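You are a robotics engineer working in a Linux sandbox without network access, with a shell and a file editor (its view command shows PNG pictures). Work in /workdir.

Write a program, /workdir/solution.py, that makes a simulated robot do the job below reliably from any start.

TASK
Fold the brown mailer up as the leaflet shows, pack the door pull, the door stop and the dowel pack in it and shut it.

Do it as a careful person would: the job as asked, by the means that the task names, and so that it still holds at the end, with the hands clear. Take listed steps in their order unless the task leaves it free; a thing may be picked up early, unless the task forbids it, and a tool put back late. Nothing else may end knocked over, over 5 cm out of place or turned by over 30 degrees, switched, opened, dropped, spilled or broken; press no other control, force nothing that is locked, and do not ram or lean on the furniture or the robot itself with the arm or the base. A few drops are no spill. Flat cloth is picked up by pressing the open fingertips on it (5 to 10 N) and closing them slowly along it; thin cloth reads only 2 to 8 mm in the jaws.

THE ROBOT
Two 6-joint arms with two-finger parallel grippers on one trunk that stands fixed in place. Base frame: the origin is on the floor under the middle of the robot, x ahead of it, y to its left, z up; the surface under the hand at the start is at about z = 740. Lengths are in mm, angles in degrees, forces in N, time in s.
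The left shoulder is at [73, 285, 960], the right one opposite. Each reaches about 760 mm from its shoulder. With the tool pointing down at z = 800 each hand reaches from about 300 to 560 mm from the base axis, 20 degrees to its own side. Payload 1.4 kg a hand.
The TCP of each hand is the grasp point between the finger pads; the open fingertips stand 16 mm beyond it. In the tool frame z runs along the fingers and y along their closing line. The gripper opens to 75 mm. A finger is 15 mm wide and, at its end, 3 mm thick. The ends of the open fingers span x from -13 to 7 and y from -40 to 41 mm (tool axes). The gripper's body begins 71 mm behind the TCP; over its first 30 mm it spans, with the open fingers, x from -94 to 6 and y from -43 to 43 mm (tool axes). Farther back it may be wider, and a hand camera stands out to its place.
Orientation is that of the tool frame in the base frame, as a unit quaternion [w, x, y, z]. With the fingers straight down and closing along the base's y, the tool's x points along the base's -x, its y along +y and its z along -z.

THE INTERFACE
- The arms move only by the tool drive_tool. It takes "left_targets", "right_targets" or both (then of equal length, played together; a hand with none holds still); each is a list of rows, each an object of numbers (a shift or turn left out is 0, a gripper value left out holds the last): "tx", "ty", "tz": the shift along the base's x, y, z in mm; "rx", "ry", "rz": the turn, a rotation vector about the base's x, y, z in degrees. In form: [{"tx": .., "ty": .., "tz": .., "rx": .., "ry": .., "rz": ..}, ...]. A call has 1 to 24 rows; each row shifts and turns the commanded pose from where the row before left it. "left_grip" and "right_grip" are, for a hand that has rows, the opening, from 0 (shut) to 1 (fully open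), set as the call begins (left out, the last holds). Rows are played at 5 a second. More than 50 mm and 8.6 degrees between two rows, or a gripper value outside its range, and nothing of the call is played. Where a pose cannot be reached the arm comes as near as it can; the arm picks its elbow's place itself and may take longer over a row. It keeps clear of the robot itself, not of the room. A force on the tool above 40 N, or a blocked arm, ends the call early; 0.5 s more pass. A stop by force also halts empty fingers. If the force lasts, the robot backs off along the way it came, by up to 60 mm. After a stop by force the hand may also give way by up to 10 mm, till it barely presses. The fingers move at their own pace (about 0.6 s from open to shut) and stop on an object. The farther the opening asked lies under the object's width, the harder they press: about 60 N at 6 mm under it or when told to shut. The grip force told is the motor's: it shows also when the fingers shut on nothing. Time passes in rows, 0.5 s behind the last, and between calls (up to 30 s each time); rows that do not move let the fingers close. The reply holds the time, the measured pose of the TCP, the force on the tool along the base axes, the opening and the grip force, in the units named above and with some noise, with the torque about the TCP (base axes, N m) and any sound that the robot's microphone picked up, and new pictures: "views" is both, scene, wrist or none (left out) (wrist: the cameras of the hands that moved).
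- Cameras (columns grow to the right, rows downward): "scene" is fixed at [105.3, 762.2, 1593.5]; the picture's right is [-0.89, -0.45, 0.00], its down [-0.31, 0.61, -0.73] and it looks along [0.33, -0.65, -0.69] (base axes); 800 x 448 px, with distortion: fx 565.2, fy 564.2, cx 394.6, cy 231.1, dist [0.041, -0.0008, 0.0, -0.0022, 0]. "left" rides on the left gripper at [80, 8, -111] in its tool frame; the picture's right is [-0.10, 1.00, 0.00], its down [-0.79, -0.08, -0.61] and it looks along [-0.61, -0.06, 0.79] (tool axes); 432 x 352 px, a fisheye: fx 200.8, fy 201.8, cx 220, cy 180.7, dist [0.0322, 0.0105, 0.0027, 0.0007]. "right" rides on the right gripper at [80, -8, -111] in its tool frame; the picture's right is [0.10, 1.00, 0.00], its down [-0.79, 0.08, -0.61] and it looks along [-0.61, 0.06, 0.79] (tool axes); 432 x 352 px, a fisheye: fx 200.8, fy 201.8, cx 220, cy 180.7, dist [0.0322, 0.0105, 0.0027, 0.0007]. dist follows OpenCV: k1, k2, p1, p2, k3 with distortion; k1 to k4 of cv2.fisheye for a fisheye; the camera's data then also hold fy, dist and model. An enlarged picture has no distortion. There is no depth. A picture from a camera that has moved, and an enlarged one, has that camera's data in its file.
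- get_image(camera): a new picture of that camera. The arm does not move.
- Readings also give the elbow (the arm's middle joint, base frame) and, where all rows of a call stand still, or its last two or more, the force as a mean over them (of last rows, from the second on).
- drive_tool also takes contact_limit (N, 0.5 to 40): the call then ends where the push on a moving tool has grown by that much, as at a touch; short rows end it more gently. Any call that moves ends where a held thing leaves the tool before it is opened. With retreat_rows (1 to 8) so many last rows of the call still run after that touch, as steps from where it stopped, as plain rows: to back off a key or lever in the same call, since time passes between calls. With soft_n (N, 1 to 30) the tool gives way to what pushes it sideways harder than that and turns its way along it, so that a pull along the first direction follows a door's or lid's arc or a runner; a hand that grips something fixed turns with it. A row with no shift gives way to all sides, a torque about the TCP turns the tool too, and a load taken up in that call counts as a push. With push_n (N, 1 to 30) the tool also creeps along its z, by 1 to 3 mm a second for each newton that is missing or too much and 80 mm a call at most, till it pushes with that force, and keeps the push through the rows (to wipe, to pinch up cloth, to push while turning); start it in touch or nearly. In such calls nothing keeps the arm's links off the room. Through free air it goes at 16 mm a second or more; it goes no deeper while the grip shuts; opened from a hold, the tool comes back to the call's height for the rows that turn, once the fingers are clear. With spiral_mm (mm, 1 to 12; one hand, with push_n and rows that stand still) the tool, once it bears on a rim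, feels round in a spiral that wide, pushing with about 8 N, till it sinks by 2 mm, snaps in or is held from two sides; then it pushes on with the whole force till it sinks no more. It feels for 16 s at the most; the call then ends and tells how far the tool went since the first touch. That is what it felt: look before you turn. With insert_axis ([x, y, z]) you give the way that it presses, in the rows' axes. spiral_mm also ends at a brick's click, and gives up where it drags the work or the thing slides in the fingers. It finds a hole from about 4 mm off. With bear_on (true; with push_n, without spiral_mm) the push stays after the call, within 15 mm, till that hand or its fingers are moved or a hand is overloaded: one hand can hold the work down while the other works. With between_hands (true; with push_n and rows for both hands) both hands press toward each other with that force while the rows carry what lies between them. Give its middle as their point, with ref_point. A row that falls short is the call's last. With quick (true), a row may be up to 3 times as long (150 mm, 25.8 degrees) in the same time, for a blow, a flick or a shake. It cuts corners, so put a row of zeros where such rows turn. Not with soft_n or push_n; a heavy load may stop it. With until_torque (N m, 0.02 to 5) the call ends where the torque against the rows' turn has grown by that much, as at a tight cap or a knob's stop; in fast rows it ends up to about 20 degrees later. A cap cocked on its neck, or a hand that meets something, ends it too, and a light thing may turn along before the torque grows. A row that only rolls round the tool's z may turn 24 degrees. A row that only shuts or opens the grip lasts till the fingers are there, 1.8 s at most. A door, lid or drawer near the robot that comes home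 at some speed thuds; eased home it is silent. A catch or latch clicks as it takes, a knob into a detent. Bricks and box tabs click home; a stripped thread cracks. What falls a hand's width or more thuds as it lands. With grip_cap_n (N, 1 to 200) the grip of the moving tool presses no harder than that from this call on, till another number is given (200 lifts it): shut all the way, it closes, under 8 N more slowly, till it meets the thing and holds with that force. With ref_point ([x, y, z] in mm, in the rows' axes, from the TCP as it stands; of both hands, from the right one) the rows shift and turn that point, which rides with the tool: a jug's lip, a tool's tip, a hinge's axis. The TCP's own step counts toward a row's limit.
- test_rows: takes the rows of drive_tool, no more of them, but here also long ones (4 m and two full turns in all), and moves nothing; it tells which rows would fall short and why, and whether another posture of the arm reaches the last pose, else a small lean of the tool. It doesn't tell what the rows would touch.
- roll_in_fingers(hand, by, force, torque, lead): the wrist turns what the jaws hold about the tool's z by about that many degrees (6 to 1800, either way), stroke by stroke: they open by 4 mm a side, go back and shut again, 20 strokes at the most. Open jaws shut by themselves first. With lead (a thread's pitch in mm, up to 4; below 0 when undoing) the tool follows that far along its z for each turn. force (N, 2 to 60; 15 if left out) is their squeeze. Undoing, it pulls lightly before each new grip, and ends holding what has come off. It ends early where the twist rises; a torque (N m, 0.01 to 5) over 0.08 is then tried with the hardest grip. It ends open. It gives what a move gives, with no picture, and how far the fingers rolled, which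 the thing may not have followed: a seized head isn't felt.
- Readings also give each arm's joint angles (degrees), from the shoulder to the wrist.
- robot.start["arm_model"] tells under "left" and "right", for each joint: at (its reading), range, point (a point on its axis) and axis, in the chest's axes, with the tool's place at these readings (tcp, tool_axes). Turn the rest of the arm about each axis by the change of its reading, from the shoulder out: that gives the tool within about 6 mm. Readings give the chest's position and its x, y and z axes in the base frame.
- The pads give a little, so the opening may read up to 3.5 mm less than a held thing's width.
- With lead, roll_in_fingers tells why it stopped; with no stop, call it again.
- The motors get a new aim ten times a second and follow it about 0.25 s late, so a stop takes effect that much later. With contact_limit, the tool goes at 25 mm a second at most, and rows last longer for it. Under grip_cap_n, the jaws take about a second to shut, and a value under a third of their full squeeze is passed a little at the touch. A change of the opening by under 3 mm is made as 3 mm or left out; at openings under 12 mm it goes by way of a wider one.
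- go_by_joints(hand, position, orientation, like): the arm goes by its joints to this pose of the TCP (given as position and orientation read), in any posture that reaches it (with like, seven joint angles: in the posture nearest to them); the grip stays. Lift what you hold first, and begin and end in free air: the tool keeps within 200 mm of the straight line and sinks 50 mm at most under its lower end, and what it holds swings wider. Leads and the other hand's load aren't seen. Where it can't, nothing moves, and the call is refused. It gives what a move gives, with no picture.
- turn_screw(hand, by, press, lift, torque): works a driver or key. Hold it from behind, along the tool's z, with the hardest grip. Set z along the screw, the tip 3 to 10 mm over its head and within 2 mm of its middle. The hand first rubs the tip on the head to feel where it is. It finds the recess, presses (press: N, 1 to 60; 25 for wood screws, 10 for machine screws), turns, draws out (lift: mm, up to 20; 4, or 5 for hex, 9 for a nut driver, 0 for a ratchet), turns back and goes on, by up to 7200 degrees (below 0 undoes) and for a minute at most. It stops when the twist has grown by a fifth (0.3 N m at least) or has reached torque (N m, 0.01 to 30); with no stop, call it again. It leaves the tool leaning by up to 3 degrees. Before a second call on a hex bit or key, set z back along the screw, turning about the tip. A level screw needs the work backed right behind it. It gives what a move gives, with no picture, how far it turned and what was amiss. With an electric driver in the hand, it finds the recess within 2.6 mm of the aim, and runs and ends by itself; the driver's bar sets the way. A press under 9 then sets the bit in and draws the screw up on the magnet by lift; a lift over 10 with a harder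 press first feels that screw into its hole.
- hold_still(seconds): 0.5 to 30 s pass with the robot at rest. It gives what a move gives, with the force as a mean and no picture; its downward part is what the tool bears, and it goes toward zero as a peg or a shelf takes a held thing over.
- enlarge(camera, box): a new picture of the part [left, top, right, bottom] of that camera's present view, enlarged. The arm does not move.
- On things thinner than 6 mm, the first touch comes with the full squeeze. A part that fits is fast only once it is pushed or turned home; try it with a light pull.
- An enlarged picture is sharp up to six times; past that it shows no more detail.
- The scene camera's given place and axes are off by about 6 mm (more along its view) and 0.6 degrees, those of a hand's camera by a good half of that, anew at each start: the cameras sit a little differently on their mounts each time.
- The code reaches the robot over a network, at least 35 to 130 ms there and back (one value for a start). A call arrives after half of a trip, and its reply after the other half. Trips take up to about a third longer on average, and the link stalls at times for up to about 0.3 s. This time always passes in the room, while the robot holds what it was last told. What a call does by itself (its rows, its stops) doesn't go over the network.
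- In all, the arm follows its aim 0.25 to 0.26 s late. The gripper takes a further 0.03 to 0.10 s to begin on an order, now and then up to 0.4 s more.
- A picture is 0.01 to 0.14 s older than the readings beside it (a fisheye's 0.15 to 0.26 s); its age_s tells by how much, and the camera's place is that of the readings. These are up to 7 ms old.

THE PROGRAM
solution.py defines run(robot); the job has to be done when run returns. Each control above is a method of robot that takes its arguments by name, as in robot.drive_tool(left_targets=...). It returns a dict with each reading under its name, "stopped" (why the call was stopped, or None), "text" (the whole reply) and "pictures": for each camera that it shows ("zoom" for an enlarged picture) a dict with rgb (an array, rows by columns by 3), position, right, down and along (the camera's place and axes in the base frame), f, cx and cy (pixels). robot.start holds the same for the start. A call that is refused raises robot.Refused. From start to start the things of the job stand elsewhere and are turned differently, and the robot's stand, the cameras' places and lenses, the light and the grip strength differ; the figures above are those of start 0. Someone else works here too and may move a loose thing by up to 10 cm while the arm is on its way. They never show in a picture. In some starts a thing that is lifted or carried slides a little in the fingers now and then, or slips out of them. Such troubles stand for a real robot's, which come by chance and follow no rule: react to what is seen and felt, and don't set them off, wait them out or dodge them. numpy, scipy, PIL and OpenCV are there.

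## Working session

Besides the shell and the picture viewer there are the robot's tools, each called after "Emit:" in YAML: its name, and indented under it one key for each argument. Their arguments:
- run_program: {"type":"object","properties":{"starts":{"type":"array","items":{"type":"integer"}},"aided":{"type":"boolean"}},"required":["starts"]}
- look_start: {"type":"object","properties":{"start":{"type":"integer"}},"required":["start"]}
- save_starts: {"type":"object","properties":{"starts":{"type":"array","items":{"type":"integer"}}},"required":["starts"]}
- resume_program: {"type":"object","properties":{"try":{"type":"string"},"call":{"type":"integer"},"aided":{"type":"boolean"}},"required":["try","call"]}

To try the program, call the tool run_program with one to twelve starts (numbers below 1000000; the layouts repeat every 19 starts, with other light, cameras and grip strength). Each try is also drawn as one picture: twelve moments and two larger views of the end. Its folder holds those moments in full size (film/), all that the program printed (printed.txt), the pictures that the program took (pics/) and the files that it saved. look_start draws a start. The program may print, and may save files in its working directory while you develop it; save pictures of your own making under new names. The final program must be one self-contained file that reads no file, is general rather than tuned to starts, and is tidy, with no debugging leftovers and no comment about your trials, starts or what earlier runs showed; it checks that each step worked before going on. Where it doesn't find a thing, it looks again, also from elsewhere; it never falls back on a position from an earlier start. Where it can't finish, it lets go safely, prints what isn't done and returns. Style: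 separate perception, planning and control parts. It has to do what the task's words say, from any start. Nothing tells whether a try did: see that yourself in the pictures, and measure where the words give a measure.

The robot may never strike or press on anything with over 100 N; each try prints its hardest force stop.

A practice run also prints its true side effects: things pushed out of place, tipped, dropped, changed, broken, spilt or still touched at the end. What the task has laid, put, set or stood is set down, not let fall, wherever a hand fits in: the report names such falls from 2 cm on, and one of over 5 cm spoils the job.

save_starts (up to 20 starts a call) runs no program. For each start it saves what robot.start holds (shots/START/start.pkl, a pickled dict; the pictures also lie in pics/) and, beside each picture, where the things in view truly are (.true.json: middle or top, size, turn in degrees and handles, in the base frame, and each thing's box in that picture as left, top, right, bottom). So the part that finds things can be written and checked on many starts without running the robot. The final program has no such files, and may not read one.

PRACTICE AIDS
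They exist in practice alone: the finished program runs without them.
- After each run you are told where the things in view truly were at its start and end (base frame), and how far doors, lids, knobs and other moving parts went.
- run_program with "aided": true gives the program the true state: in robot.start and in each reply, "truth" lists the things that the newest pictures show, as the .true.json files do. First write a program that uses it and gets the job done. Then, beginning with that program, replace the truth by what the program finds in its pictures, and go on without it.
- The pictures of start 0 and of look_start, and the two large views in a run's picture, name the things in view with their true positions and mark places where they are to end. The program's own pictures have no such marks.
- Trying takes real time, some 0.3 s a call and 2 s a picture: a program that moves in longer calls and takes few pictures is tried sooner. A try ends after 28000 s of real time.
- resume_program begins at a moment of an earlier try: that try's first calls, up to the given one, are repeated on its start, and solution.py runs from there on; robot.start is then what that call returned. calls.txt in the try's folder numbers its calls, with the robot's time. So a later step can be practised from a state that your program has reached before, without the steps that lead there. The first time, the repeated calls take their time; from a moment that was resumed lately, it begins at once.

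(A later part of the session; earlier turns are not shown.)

```bash
cd /workdir; wc -l f/*.py; ls runs | tail -12; cat g.sh; cat mk.py
```

```text
   212 f/bench.py
   345 f/control.py
   134 f/geometry.py
   627 f/job.py
   205 f/models.py
   601 f/perception.py
   499 f/planning.py
  2623 total
087_start10
087_start13
087_start16
087_start2
088_start19
088_start21
088_start25
088_start28
088_start29
088_start30
088_start32
088_start35
# sh g.sh RUN [from-line-pattern] [width]: dbg of a run
d=$(ls -d runs/$1* | tail -1); if [ -n "$2" ]; then sed -n "/== $2 /,\$p" $d/dbg.txt; else cat $d/dbg.txt; fi | cut -c1-${3:-190}
"build: python3 mk.py [final] [RUN:STEP] [until=N] [extra.py]"
import sys,re,glob,pickle
args=sys.argv[1:]
out=''
for f in 'geometry models perception control planning bench job'.split():
    t=open(f'f/{f}.py').read()
    t=re.sub(r'^from \w+ import \*\n+','',t,flags=re.M)
    out+=t.rstrip('\n')+'\n\n\n'
out=out.rstrip('\n')+'\n'
if 'final' not in args:
    res=None;until=99;extra=''
    for a in args:
        if ':' in a:
            r,s=a.split(':');d=glob.glob(f'/workdir/runs/{r}*')[0];res=f'{d}/ck_{int(s):02d}.pkl'
            print('resume',d.split('/')[-1],'call',pickle.load(open(res,'rb'))[0])
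        elif a.startswith('until='): until=int(a[6:])
        elif a.endswith('.py'): extra+=open(a).read()
    out+=f'RESUME={res!r}\nUNTIL={until}\n'+open('devf.py').read()+extra
open('solution.py','w').write(out)
compile(out,'solution.py','exec')
```

```bash
cd /workdir; cat f/job.py
```

```text
from bench import *

TRIES = 4


class Job(Bench):
    """The steps of the job; each looks at how things stand, does what is missing and checks the outcome."""

    def __init__(self, robot):
        super().__init__(robot)
        self.layout = self.holder = self.stop_side = None

    def steps(self):
        """What is to be done, how, and the panels that are worked on."""
        left, right = self.arms
        steps = [('find the mailer', self.calibrate, []), ('look over the table', self.look_round, [])]
        steps += [(f'move the {name} out of the way', partial(self.clear_away, name), []) for name in WARES]
        steps += [('slide the mailer into reach', self.slide_blank, []),
                  ('lift the front wall', partial(self.lift_wall, 'front'), ['front']),
                  ('lift the back wall', partial(self.lift_wall, 'back'), ['back', 'base+back']),
                  ('fold the back wall up', self.fold_back_wall, ['back', 'base+back']),
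                  ('fold the front wall up', self.fold_front_wall, ['front'])]
        steps += [(f'fold the {arm.name} {wall} ear in', partial(self.fold_ear, arm, wall), [f'{arm.name} {wall} ear'])
                  for arm in (right, left) for wall in ('back', 'front')]
        for arm in (left, right):
            panels = [f'{arm.name} {panel}' for panel in ('outer', 'top', 'inner')]
            steps += [(f'roll the {arm.name} side wall over and click it home', partial(self.fold_side, arm), panels)]
        steps += [(f'pack the {name}', partial(self.pack, name), []) for name in WARES]
        return steps + [('shut the lid', self.close_box, ['lid', 'tuck', 'left wing', 'right wing'])]

    def attempt(self, step, panels):
        """Try a step a few times; gives what went wrong in the end, or None."""
        for _ in range(TRIES):
            try:
                return step()
            except Setback as setback:
                trouble = str(setback)
                self.recover(panels)
        return trouble

    def recover(self, panels):
        """Free both hands and forget what was believed about the mailer's looser parts."""
        for arm in self.arms:
            arm.cancel()
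        arms = sorted(self.arms, key=lambda arm: arm is self.holder)
        self.holder = None
        for move, arm in product((self.back_away, self.rest), arms):
            try:
                move(arm)
            except Setback:
                arm.cancel()
        if self.box:
            self.expect(shift=25)
            self.doubts.update({**dict.fromkeys(self.loose(), 25), **dict.fromkeys(panels, 90)})

    def look_round(self):
        views = self.survey(self.arms)
        self.table = TableMap(views, self.box)
        for name in WARES:
            self.wares.update((name, ware) for ware in self.candidates(views, name)[:1])
        for name in WARES.keys() - self.wares.keys():
            self.locate(name)
        self.layout = Layout(self.table, *self.arms)

    def ground(self):
        """The ground that the work still needs."""
        if self.locked:
            return self.box.cloud()
        path = slide_path(self.box, self.layout.spots['walls'], self.arms, self.table)
        nooks = [box.point(NOOKS + 35 * NOOK_MOUTHS) for box in path[::2] if len(path) > 3]
        return np.vstack([self.layout.ground, *nooks, *(box.cloud()[::3] for box in path[::2])])

    def in_the_way(self, ware):
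        return cKDTree(self.ground()[:, :2]).query(ware.cloud()[:, :2])[0].min() < 18

    def clear_away(self, name):
        if name not in self.wares or self.in_the_way(self.wares[name]):
            ware = self.within_reach(name)
            if self.in_the_way(ware):
                self.park(ware)

    def within_reach(self, name):
        """Find a ware, and draw it nearer with a fingertip if it lies too far off to be gripped well."""
        ware = self.locate(name)
        arm, others = self.nearer(ware), self.obstacles(but=name)
        far = np.linalg.norm(ware.origin - arm.base) > 520
        shift = far and Transfer(arm, ware, [(0, ware)], cKDTree(others)).taking > 8 and drawn_in(ware, arm, others)
        if not isinstance(shift, np.ndarray):
            return ware
        place = ware.point(ware.grip + (ware.height + 4) * UP)
        arm.open(15)
        self.travel(arm, place + 40 * UP, leaning(heading(place - arm.base), 40))
        self.press_on(arm, place, 4)
        arm.line(place + shift, force=2.2 * unit(shift) - 4 * UP, speed=60)
        self.go(still=1)
        arm.relax(2)
        arm.shift(60 * UP)
        self.go()
        self.wares[name] = ware.at(*(ware.origin + shift)[:2], ware.yaw)
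        return self.locate(name)

    def park(self, ware):
        arm, others = self.nearer(ware), self.obstacles(but=ware.name)
        goals = parked(ware, arm, self.ground(), others, self.table)
        self.transfer(arm, ware, Transfer(arm, ware, goals, cKDTree(others)))

    def pack(self, name):
        self.let_go_of_wall()
        self.inspect(self.right)
        for _ in range(2):
            ware = self.within_reach(name)
            arm, goals = self.nearer(ware), [(0, goal) for goal in packed(ware, self.box, self.stop_side)]
            way = Transfer(arm, ware, goals, cKDTree(self.obstacles(but=name)), (0, 6, -6, 12, -12, 17, -17, 22, -22))
            if way.cost < 45:
                break
            self.park(ware)
        self.transfer(arm, ware, way)
        del self.wares[name]
        if name == 'door stop':
            self.stop_side = np.sign(self.box.local(way.goal.origin)[0])

    def transfer(self, arm, ware, way):
        """Take a ware and set it down; if it cannot be brought to its goal, put it back."""
        require(way.cost < 150, f'the {ware.name} cannot be reached')
        ware = self.take(arm, ware, way)
        try:
            self.set_down(arm, way.goal, way, way.put_lean)
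        except Setback:
            self.wares[ware.name] = ware
            arm.cancel()
            if self.holds(arm, ware):
                self.back_away(arm)
                self.set_down(arm, ware, way, way.lean)
            raise
        finally:
            arm.cargo = arm.cargo[:0]

    def take(self, arm, ware, way):
        """Look at a ware once more from right above, grip it and lift it; gives where it lay."""
        gap = opening(ware, way.lean)
        place, rot = ware_grip(ware, way.end, way.tilt, way.lean, gap)
        arm.open(gap)
        self.travel(arm, place + 50 * UP, rot)
        self.go(still=3)
        seen = next(iter(self.candidates([self.shoot(arm)], ware.name, ware)), ware)
        self.wares[ware.name], spin = seen, wrap(seen.yaw - ware.yaw, 180)
        require(np.linalg.norm(seen.origin - ware.origin) < 22 and abs(spin) < 15, f'the {ware.name} has been moved')
        ware = ware.at(seen.x, seen.y, ware.yaw + spin)
        place, rot = ware_grip(ware, way.end, way.tilt, way.lean, gap)
        arm.line(place + 25 * UP, rot, speed=60)
        self.settle(arm)
        arm.line(place, speed=30)
        self.go(still=1)
        arm.open(0)
        self.go(still=8, grip_cap_n=ware.squeeze)
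        require(self.holds(arm, ware), f'the fingers missed the {ware.name}')
        held = ware.at(ware.x, ware.y, ware.yaw, TABLE + 35)
        arm.line(place + 15 * UP, speed=40)
        arm.line(*ware_grip(held, way.end, way.tilt), speed=70)
        self.go(still=2)
        require(self.holds(arm, ware), f'the {ware.name} slipped out of the fingers')
        del self.wares[ware.name]
        points = (held.cloud()[::3] - 8 * UP - arm.chain.pose(arm.wanted)[0]) @ arm.planned()[1]
        arm.cargo = np.c_[points, np.full(len(points), 8)]
        return ware

    @staticmethod
    def holds(arm, ware):
        return abs(arm.gap - ware.width) < 0.25 * ware.width + 4

    def set_down(self, arm, ware, way, lean):
        place, rot = ware_release(ware, way.end, way.tilt, lean)
        back = unit(UP - 0.25 * rot[:, 2] * [1, 1, 0])
        above = place + back * (35 if ware.origin[2] == TABLE else 100)
        self.travel(arm, above, rot)
        self.settle(arm)
        arm.line(place + 22 * back, speed=70)
        arm.line(place - UP, speed=25)
        arm.line(force=-2 * UP, rows=2)
        self.go(still=1)
        require(self.holds(arm, ware), f'the {ware.name} slipped out of the fingers')
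        require(arm.pose()[0][2] < place[2] + 22, f'the {ware.name} does not go down')
        self.wares[ware.name] = ware
        arm.relax(2)
        arm.open(min(JAW, arm.gap + 8))
        self.go(still=4)
        arm.cargo = arm.cargo[:0]
        arm.line(place + 25 * back, speed=50)
        arm.line(above + 15 * UP, speed=90)
        self.go()

    def slide_blank(self):
        """Slide the flat blank, stroke by stroke, between two fingertips that stand on the table."""
        goal = self.layout.spots['walls']
        self.expect()
        for _ in range(8):
            self.rest(self.left)
            box = self.inspect(self.right)
            if np.linalg.norm(box.origin - goal.origin) < 20 and abs(wrap(box.yaw - goal.yaw)) < 6:
                return
            self.stroke(*plan_stroke(slide_path(box, goal, self.arms, self.table), self.arms, self.table))
        raise Setback('the mailer does not follow the fingers')

    def stroke(self, nooks, path):
        def spots(box, off):
            return zip(self.arms, box.point(NOOKS[nooks] + off * NOOK_MOUTHS[nooks]), box.point(NOOKS[nooks[::-1]]))

        for arm, place, _ in list(spots(self.box, 18))[::-1]:
            arm.open(0)
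            self.travel(arm, place + 70 * UP, pressing(arm, place))
            self.go(grip_cap_n=FIRM)
        box = self.glance(self.right)
        for arm, place, _ in spots(box, 18):
            self.press_on(arm, place, 3)
        self.go()
        for arm, place, facing in spots(box, 0):
            arm.line(place, force=3.5 * unit(facing - place) - 3 * UP, speed=25)
        self.go()
        for before, after in zip(path, path[1:]):
            for (arm, place, facing), (_, last, _) in zip(spots(after, 0), spots(before, 0)):
                arm.row(place, pressing(arm, place), 2 * unit(place - last) + 2 * unit(facing - place) - 3 * UP)
        self.go(still=2)
        self.box = path[-1]
        self.expect(shift=30)
        for arm, place, _ in spots(self.box, 5):
            arm.line(place, force=NO_FORCE, rows=3)
            arm.shift(90 * UP)
        self.go()

    def lift_wall(self, wall):
        """Crease a flat wall so that it stands a little open, and a finger gets under it."""
        arm, least = self.right, {'front': 17, 'back': 11}[wall]
        self.rest(self.left)
        box = self.inspect(arm)
        if box.folds[wall] >= least:
            return
        pinch = wall_pinch(box, wall, self.table)
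        arm.use()
        arm.open(JAW)
        self.travel(arm, pinch.pose(box, -9)[0] + 70 * UP, pinch.tool(box, -9))
        box = self.glance(arm)
        edge, out = box.point((*pinch.edge, 0)), box.rot @ pinch.outward
        arm.use(out, JAW)
        arm.line(edge + pinch.slack * out + 10 * UP, pinch.tool(box, -9), speed=70)
        self.settle(arm)
        arm.line(edge + pinch.slack * out - UP, speed=20)
        arm.line(force=-3 * UP, rows=2)
        self.go(still=1)
        arm.line(edge - 3 * out - UP, force=-3 * UP - 3 * out, speed=15)
        self.go(still=1)
        crease = edge + out * ((arm.pose()[0] - edge) @ out - JAW) + UP
        arm.use(-out, JAW)
        arm.line(crease, pinch.tool(box, -5), NO_FORCE, rows=3)
        arm.press(-24 * UP)
        self.go(still=1)
        arm.open(pinch.shut)
        self.go(still=5, grip_cap_n=12)
        arm.use(-out)
        arm.line(crease, pinch.tool(box, Pinch.TILT), spin=20)
        self.go(still=15)
        arm.open(JAW)
        self.go(still=2)
        arm.relax()
        arm.line(crease + 30 * UP)
        arm.line(crease + 110 * UP, pinch.tool(box, 10), spin=45)
        self.go()
        if wall == 'front':
            self.expect({'front': 25}, 27, 25)
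        else:
            self.expect({'base': 0, 'back': 0}, 0, 25)
            self.doubts.update({'back': 35, 'base+back': 35, 'right back ear': 15})
        require(self.inspect(arm).folds[wall] >= least, f'the {wall} wall did not stay lifted')

    def sweep(self, arm, push, box, start, end, like=None):
        """Queue a push that turns a panel, or the way back from it; a hand that holds the front wall answers it."""
        for angle in np.linspace(start, end, 1 + int(abs(end - start) / (5 if end > start else 8)))[1:]:
            place, rot, force = push.at(box, angle, like and max(like, angle))
            arm.line(place, rot, force * (1 if end > start else 0.3))
            while self.holder and len(self.holder.queue) < len(arm.queue):
                self.holder.brace(-arm.force, place)

    def fold_back_wall(self):
        left, right = self.arms
        box = self.inspect(right)
        if box.folds['back'] >= 76:
            return
        start = box.folds['back']
        place, rot, _ = BACK_PUSH.at(box.folded({'base': 0}), start)
        right.use()
        right.open(0)
        self.travel(right, place + 120 * UP + 70 * box.rot @ U, rot)
        self.go(grip_cap_n=FIRM)
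        left.open(0)
        self.travel(left, base_hold(box, 'back')[0] + 130 * UP, base_hold(box, 'back')[1])
        self.press_on(left, base_hold(self.glance(left), 'back')[0], 14)
        self.go()
        self.box = self.box.folded({'base': 0})
        self.expect({'back': start}, 10)
        self.doubts.pop('base+back', None)
        box = self.glance(right)
        start = box.folds['back']
        place, rot, _ = BACK_PUSH.at(box, start)
        right.line(place + 70 * box.rot @ U, rot)
        right.line(place, speed=60)
        self.sweep(right, BACK_PUSH, box, start, 127)
        self.go(still=1)
        left.relax()
        left.shift(box.rot @ (10, -45, 55), speed=80)
        self.go()
        self.box = box.folded({'back': 128})
        self.rest(left)
        for angle, force in ((135, 3), (143, 7), (150, 12), (158, 16)):
            place, rot, into = BACK_PUSH.at(box, angle)
            right.line(place, rot, force * unit(unit(into) - 2 * UP), rows=3)
        self.go(still=5)
        for _ in range(6):
            right.stiffen()
            right.brace()
            self.go(still=3)
        right.line(*BACK_PUSH.at(box, 140), rows=4)
        self.sweep(right, BACK_PUSH, box, 140, 70, like=110)
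        right.shift(box.rot @ (120, 40, 60), force=NO_FORCE)
        self.go()
        self.expect({'back': 86}, 25, 20)
        self.doubts.update({'left back ear': 30, 'right back ear': 30})
        require(self.inspect(right, 'back').folds['back'] >= 76, 'the back wall did not stay up')

    def fold_front_wall(self):
        left, right = self.arms
        box = self.inspect(right)
        if box.folds['front'] >= 70:
            return
        start = box.folds['front'] - 6
        place, rot, _ = FRONT_PUSH.at(box, start)
        place[2] = max(place[2], TABLE + 5)
        left.use()
        left.open(0)
        self.travel(left, place + box.rot @ (-15, -35, 0), rot)
        self.go(grip_cap_n=FIRM)
        right.use()
        right.open(0)
        self.travel(right, box.point((55, -5, 70)), base_hold(box, 'front')[1])
        box = self.glance(right)
        self.press_on(right, base_hold(box, 'front')[0], 15)
        self.go()
        left.line(place, speed=50)
        self.sweep(left, FRONT_PUSH, box, max(start, 17), 149)
        self.go(still=1)
        self.wait(7)
        self.sweep(left, FRONT_PUSH, box, 149, 70)
        left.shift(box.rot @ (-20, -30, 70), force=NO_FORCE)
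        self.go()
        right.relax()
        right.line(box.point((45, 10, 40)))
        right.line(box.point((70, -25, 105)))
        self.go()
        self.expect({'front': 82}, 25)
        self.rest(right)
        require(self.inspect(left, 'front').folds['front'] >= 70, 'the front wall did not stay up')

    def hold_wall(self, arm, spot):
        """Have an arm grip the front wall, take the mailer to a spot by it and hold it down there."""
        if self.holder is not arm:
            self.let_go_of_wall()
            self.rest(self.other(arm))
            self.approach(arm, *wall_grip(self.inspect(arm), arm), 40)
            arm.line(*wall_grip(self.glance(arm), arm), speed=60)
            self.go(still=1)
            self.holder = arm
            self.nip([arm], FIRM)
        goal = self.layout.spots[spot].folded({**self.box.folds, 'front': 90 if self.locked else 86})
        arm.relax(2)
        self.lead({arm: 'front'}, goal, 4 + int(self.box.apart(goal) / 8))
        self.settle(arm)
        arm.line(force=-9 * UP, rows=3)
        arm.brace()
        self.go()

    def let_go_of_wall(self):
        if self.holder:
            arm, self.holder = self.holder, None
            self.release(arm, 40, 60)
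            self.go()
            self.expect()

    def fold_ear(self, arm, wall):
        push = ear_push(arm, wall)
        self.hold_wall(self.other(arm), f'{arm.name} back ear' if wall == 'back' else f'{arm.name} side')
        box = self.inspect(arm, push.panel)
        if box.folds[push.panel] >= 68:
            return
        start = box.folds[push.panel] - 14
        self.approach(arm, *push.at(box, start)[:2], 0, 35)
        self.go(grip_cap_n=FIRM)
        arm.line(*push.at(box, start)[:2], speed=60)
        self.go()
        self.sweep(arm, push, box, start, 142)
        self.go(still=1)
        self.wait(6)
        self.sweep(arm, push, box, 142, 70, like=90)
        arm.shift(Half(box, arm.side).way(50, 0, 60), force=NO_FORCE)
        self.holder.brace()
        self.go()
        self.expect({push.panel: 84}, 25)
        if not self.locked:
            self.doubts['back'] = 20
        require(self.inspect(arm, push.panel).folds[push.panel] >= 68, 'the ear did not stay in')

    def right_back_wall(self, arm):
        """Set the back wall upright by pressing its ear down, or the side wall would jam on that ear."""
        box, ear = self.box, f'{arm.name} back ear'
        self.approach(arm, *back_ear_grip(box, arm), 28, 50)
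        arm.line(*back_ear_grip(box, arm), speed=60)
        self.go(still=1)
        self.nip([arm], 10)
        for part in np.linspace(0, 1, 8)[1:]:
            state = box.toward(box.folded({'back': 88}), part)
            state = state.folded({ear: np.interp(part, [0, 0.5], [box.folds[ear], 88])})
            arm.line(*back_ear_grip(state, arm), min(1, 2 * part) * (box.rot @ -V - 5 * UP))
        self.go(still=2)
        self.release(arm, 28, 60)
        self.go()
        self.expect({'back': 87, ear: 87}, 12)

    def rolled(self, arm):
        folds = self.inspect(arm, f'{arm.name} outer').folds
        return folds[f'{arm.name} outer'] > 70 and folds[f'{arm.name} inner'] > 60

    def fold_side(self, arm):
        if self.holder or not self.rolled(arm):
            self.roll_side(arm)
        require(self.rolled(arm), 'the side wall did not stay over')
        self.click_side(arm)

    def roll_side(self, arm):
        """Lift the side flap with a fingertip, roll it over the ears and squeeze the double wall."""
        holder, self.clicks = self.other(arm), 0
        self.hold_wall(holder, f'{arm.name} side')
        box = self.inspect(arm, f'{arm.name} back ear')
        if not self.locked:
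            self.right_back_wall(arm)
        half, level = Half(box, arm.side), holder.planned()
        arm.use()
        arm.open(0)
        self.travel(arm, half.at(290, ROLL_V, 25), roll_tool(half, 30))
        self.go(grip_cap_n=FIRM)
        tip, edge = turn(box.rot @ V, 5 * arm.side), half.at(-108, 0, 0)
        holder.line(edge + tip @ (level[0] - edge), tip @ level[1], 2 * UP, rows=5)
        arm.line(half.at(280, ROLL_V, 8), speed=40)
        self.go(still=2)
        arm.line(half.at(238, ROLL_V, 7), speed=50)
        self.go()
        holder.line(*level, NO_FORCE, rows=5)
        holder.line(force=-9 * UP, rows=2)
        holder.brace()
        opened = 0
        for u, z, dip, gap, outward, upward in ROLL_PATH:
            if gap != opened:
                self.go()
                arm.open(gap)
                self.go(still=3)
                arm.use(half.way(-1, 0, 1), gap)
                opened = gap
            arm.line(half.at(u, ROLL_V, z), roll_tool(half, dip), half.way(outward, 0, upward), speed=50, spin=25)
        self.go(still=2)
        arm.use(half.way(-1, 0, 0), 24)
        arm.open(0)
        arm.line(half.at(100, ROLL_V, 17), force=-2 * UP, rows=4)
        self.go(still=7, grip_cap_n=20)
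        arm.line(force=-10 * UP, rows=3)
        self.go(still=3)
        arm.open(0)
        self.go(still=5, grip_cap_n=4)
        arm.relax()
        arm.open(44)
        self.go(still=3)
        arm.use()
        arm.line(half.at(105, ROLL_V - 15, 105), roll_tool(half, 85), speed=80)
        self.go()
        self.expect({f'{arm.name} {panel}': angle for panel, angle in
                     (('outer', 90), ('top', 78), ('inner', 100), ('front ear', 90), ('back ear', 90))}, 8)
        self.expect({'front': 89, 'back': 89}, 5)
        self.let_go_of_wall()
        self.rest(holder)

    def click_side(self, arm):
        """Press on the top of the double wall till its two tabs have clicked into their slots."""
        for v in (-5, -35, 25):
            half = Half(self.inspect(arm, f'{arm.name} outer'), arm.side)
            arm.use()
            arm.open(0)
            self.travel(arm, *top_press(half, v, 95))
            self.settle(arm)
            arm.line(top_press(half, v, 76)[0], speed=20)
            arm.line(force=-17 * UP, rows=5)
            self.go(still=3)
            arm.relax()
            arm.line(top_press(half, v - 10, 130)[0])
            self.go()
            if self.clicks >= 2:
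                break
        require(self.clicks, 'the tabs did not click')
        folds = {name: angle for name, angle in OPEN_BOX.items() if name.startswith((arm.name, 'front', 'back'))}
        self.expect(folds)
        self.locked |= folds.keys()

    def close_box(self):
        self.fold_wings()
        self.fold_tuck()
        self.press_lid()

    def leave_wing(self, arm):
        self.release(arm, 22, 0)
        arm.shift(5 * UP, 27, speed=80)
        arm.shift(Half(self.box, arm.side).way(70, 0, 30), 30,
                  rot=turn(self.box.rot @ U, -12) @ arm.planned()[1], speed=80)
        self.go()

    def fold_wings(self):
        """Fold both wings, lower the lid till they are inside, and take the lid over by its tuck."""
        left, right = self.arms
        wings = {arm: f'{arm.name} wing' for arm in self.arms}
        self.rest(left)
        self.expect()
        self.doubts.update({'lid': 15, 'left wing': 25, 'right wing': 25})
        box = self.inspect(right, 'lid')
        for arm in (right, left):
            self.approach(arm, *wing_grip(box, arm), 32)
            self.go()
        box = self.glance(left)
        for arm in self.arms:
            arm.line(*wing_grip(box, arm), speed=60)
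        self.go(still=1)
        self.nip(self.arms, 20)
        self.lead(wings, box.folded(wings_at(96, box.folds['lid'])), 16, ease=False)
        self.go(still=2)
        self.lead(wings, box.folded(wings_at(96, 39)), 10, ease=False)
        self.go(still=2)
        self.lead(wings, self.layout.spots['handover'].folded({**box.folds, **wings_at(90, 40)}), 12)
        self.go(still=3)
        left.brace()
        self.go()
        self.leave_wing(right)
        self.doubts.update({'lid': 10, 'tuck': 20})
        self.approach(right, *tuck_end_grip(self.box), 34, 45)
        box = self.glance(right)
        right.line(*tuck_end_grip(box), speed=60)
        self.go(still=1)
        self.nip([right], 20)
        self.leave_wing(left)
        self.lead({right: 'tuck'}, box.folded({'lid': 62, 'tuck': 0}), 8)
        self.go(still=3)
        self.lead({right: 'tuck'}, self.layout.spots['tuck'].folded({**box.folds, 'lid': 79, 'tuck': 0}), 20)
        self.go(still=3)

    def fold_tuck(self):
        """Fold the tuck by its side against a fingertip on the lid, and bring it in behind the front wall."""
        left, right = self.arms
        box = self.box
        place, rot = tuck_side_grip(box)
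        place = riding((place, rot), right.planned()[::-1], right.pose()[::-1])[0]
        self.approach(left, place, rot, 30, 45)
        self.settle(left)
        left.line(place, speed=50)
        self.go(still=2)
        self.nip([left], FIRM)
        self.release(right, 22, 36)
        self.go()
        left.line(*tuck_side_grip(box), rows=2)
        place, rot, into = lid_touch(box, -15, 36, 2)
        self.approach(right, place, rot, 0, 40)
        right.line(place + 8 * UP, speed=60)
        right.line(place, speed=20)
        right.line(force=3 * into, rows=3)
        self.go(still=1)
        for first, last in zip(np.array(TUCK_PATH), np.array(TUCK_PATH[1:])):
            rows = 9 if np.abs(last - first).max() > 12 else 6
            for i in range(1, rows + 1):
                lid, tuck, pull, hold = first + i / rows * (last - first)
                state = box.folded({'lid': lid, 'tuck': tuck})
                place, rot, into = lid_touch(state, -15, 36, 2)
                right.line(place, rot, hold * into)
                left.line(*tuck_side_grip(state), -pull * into, spin=60)
                if i % 3 == 0:
                    self.go(still=1)
                    left.stiffen()
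        left.line(*tuck_side_grip(box.folded({'lid': 65, 'tuck': 101})), rows=3)
        left.relax()
        right.line(force=2 * into, rows=5)
        self.go(still=2)
        left.open(12)
        self.go(still=3)
        left.shift(back=40, speed=60)
        self.go(still=2)
        right.relax(2)
        right.shift(back=60)
        self.go()
        self.expect({'lid': 66, 'tuck': 102}, 15, 20)

    def press_lid(self):
        left, right = self.arms
        self.rest(left)
        box = self.inspect(right, 'lid')
        start = box.folds['lid']
        self.travel(right, *lid_touch(box, 0, 100, 30)[:2])
        right.line(lid_touch(box, 0, 100, 3)[0], speed=60)
        for lid in np.linspace(start, 91, 6)[1:]:
            right.line(lid_touch(box.folded({'lid': lid}), 0, 100, 1.5)[0], force=-3 * UP, speed=40)
        right.line(force=-9 * UP, rows=3)
        self.go(still=3)
        right.relax()
        right.shift(70 * UP, speed=60)
        self.go()
        self.expect({'lid': 90, 'tuck': 90}, 30)
        require(self.inspect(right, 'lid').folds['lid'] > 84, 'the lid did not stay shut')


def run(robot):
    job = Job(robot)
    steps = job.steps()
    for i, (what, step, panels) in enumerate(steps):
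        trouble = job.attempt(step, panels)
        if trouble:
            print(f'Stopped, because {trouble}. Not done: ' + '; '.join(what for what, _, _ in steps[i:]) + '.')
            return
    job.recover([])
    print('The mailer is folded, packed and shut.')
```

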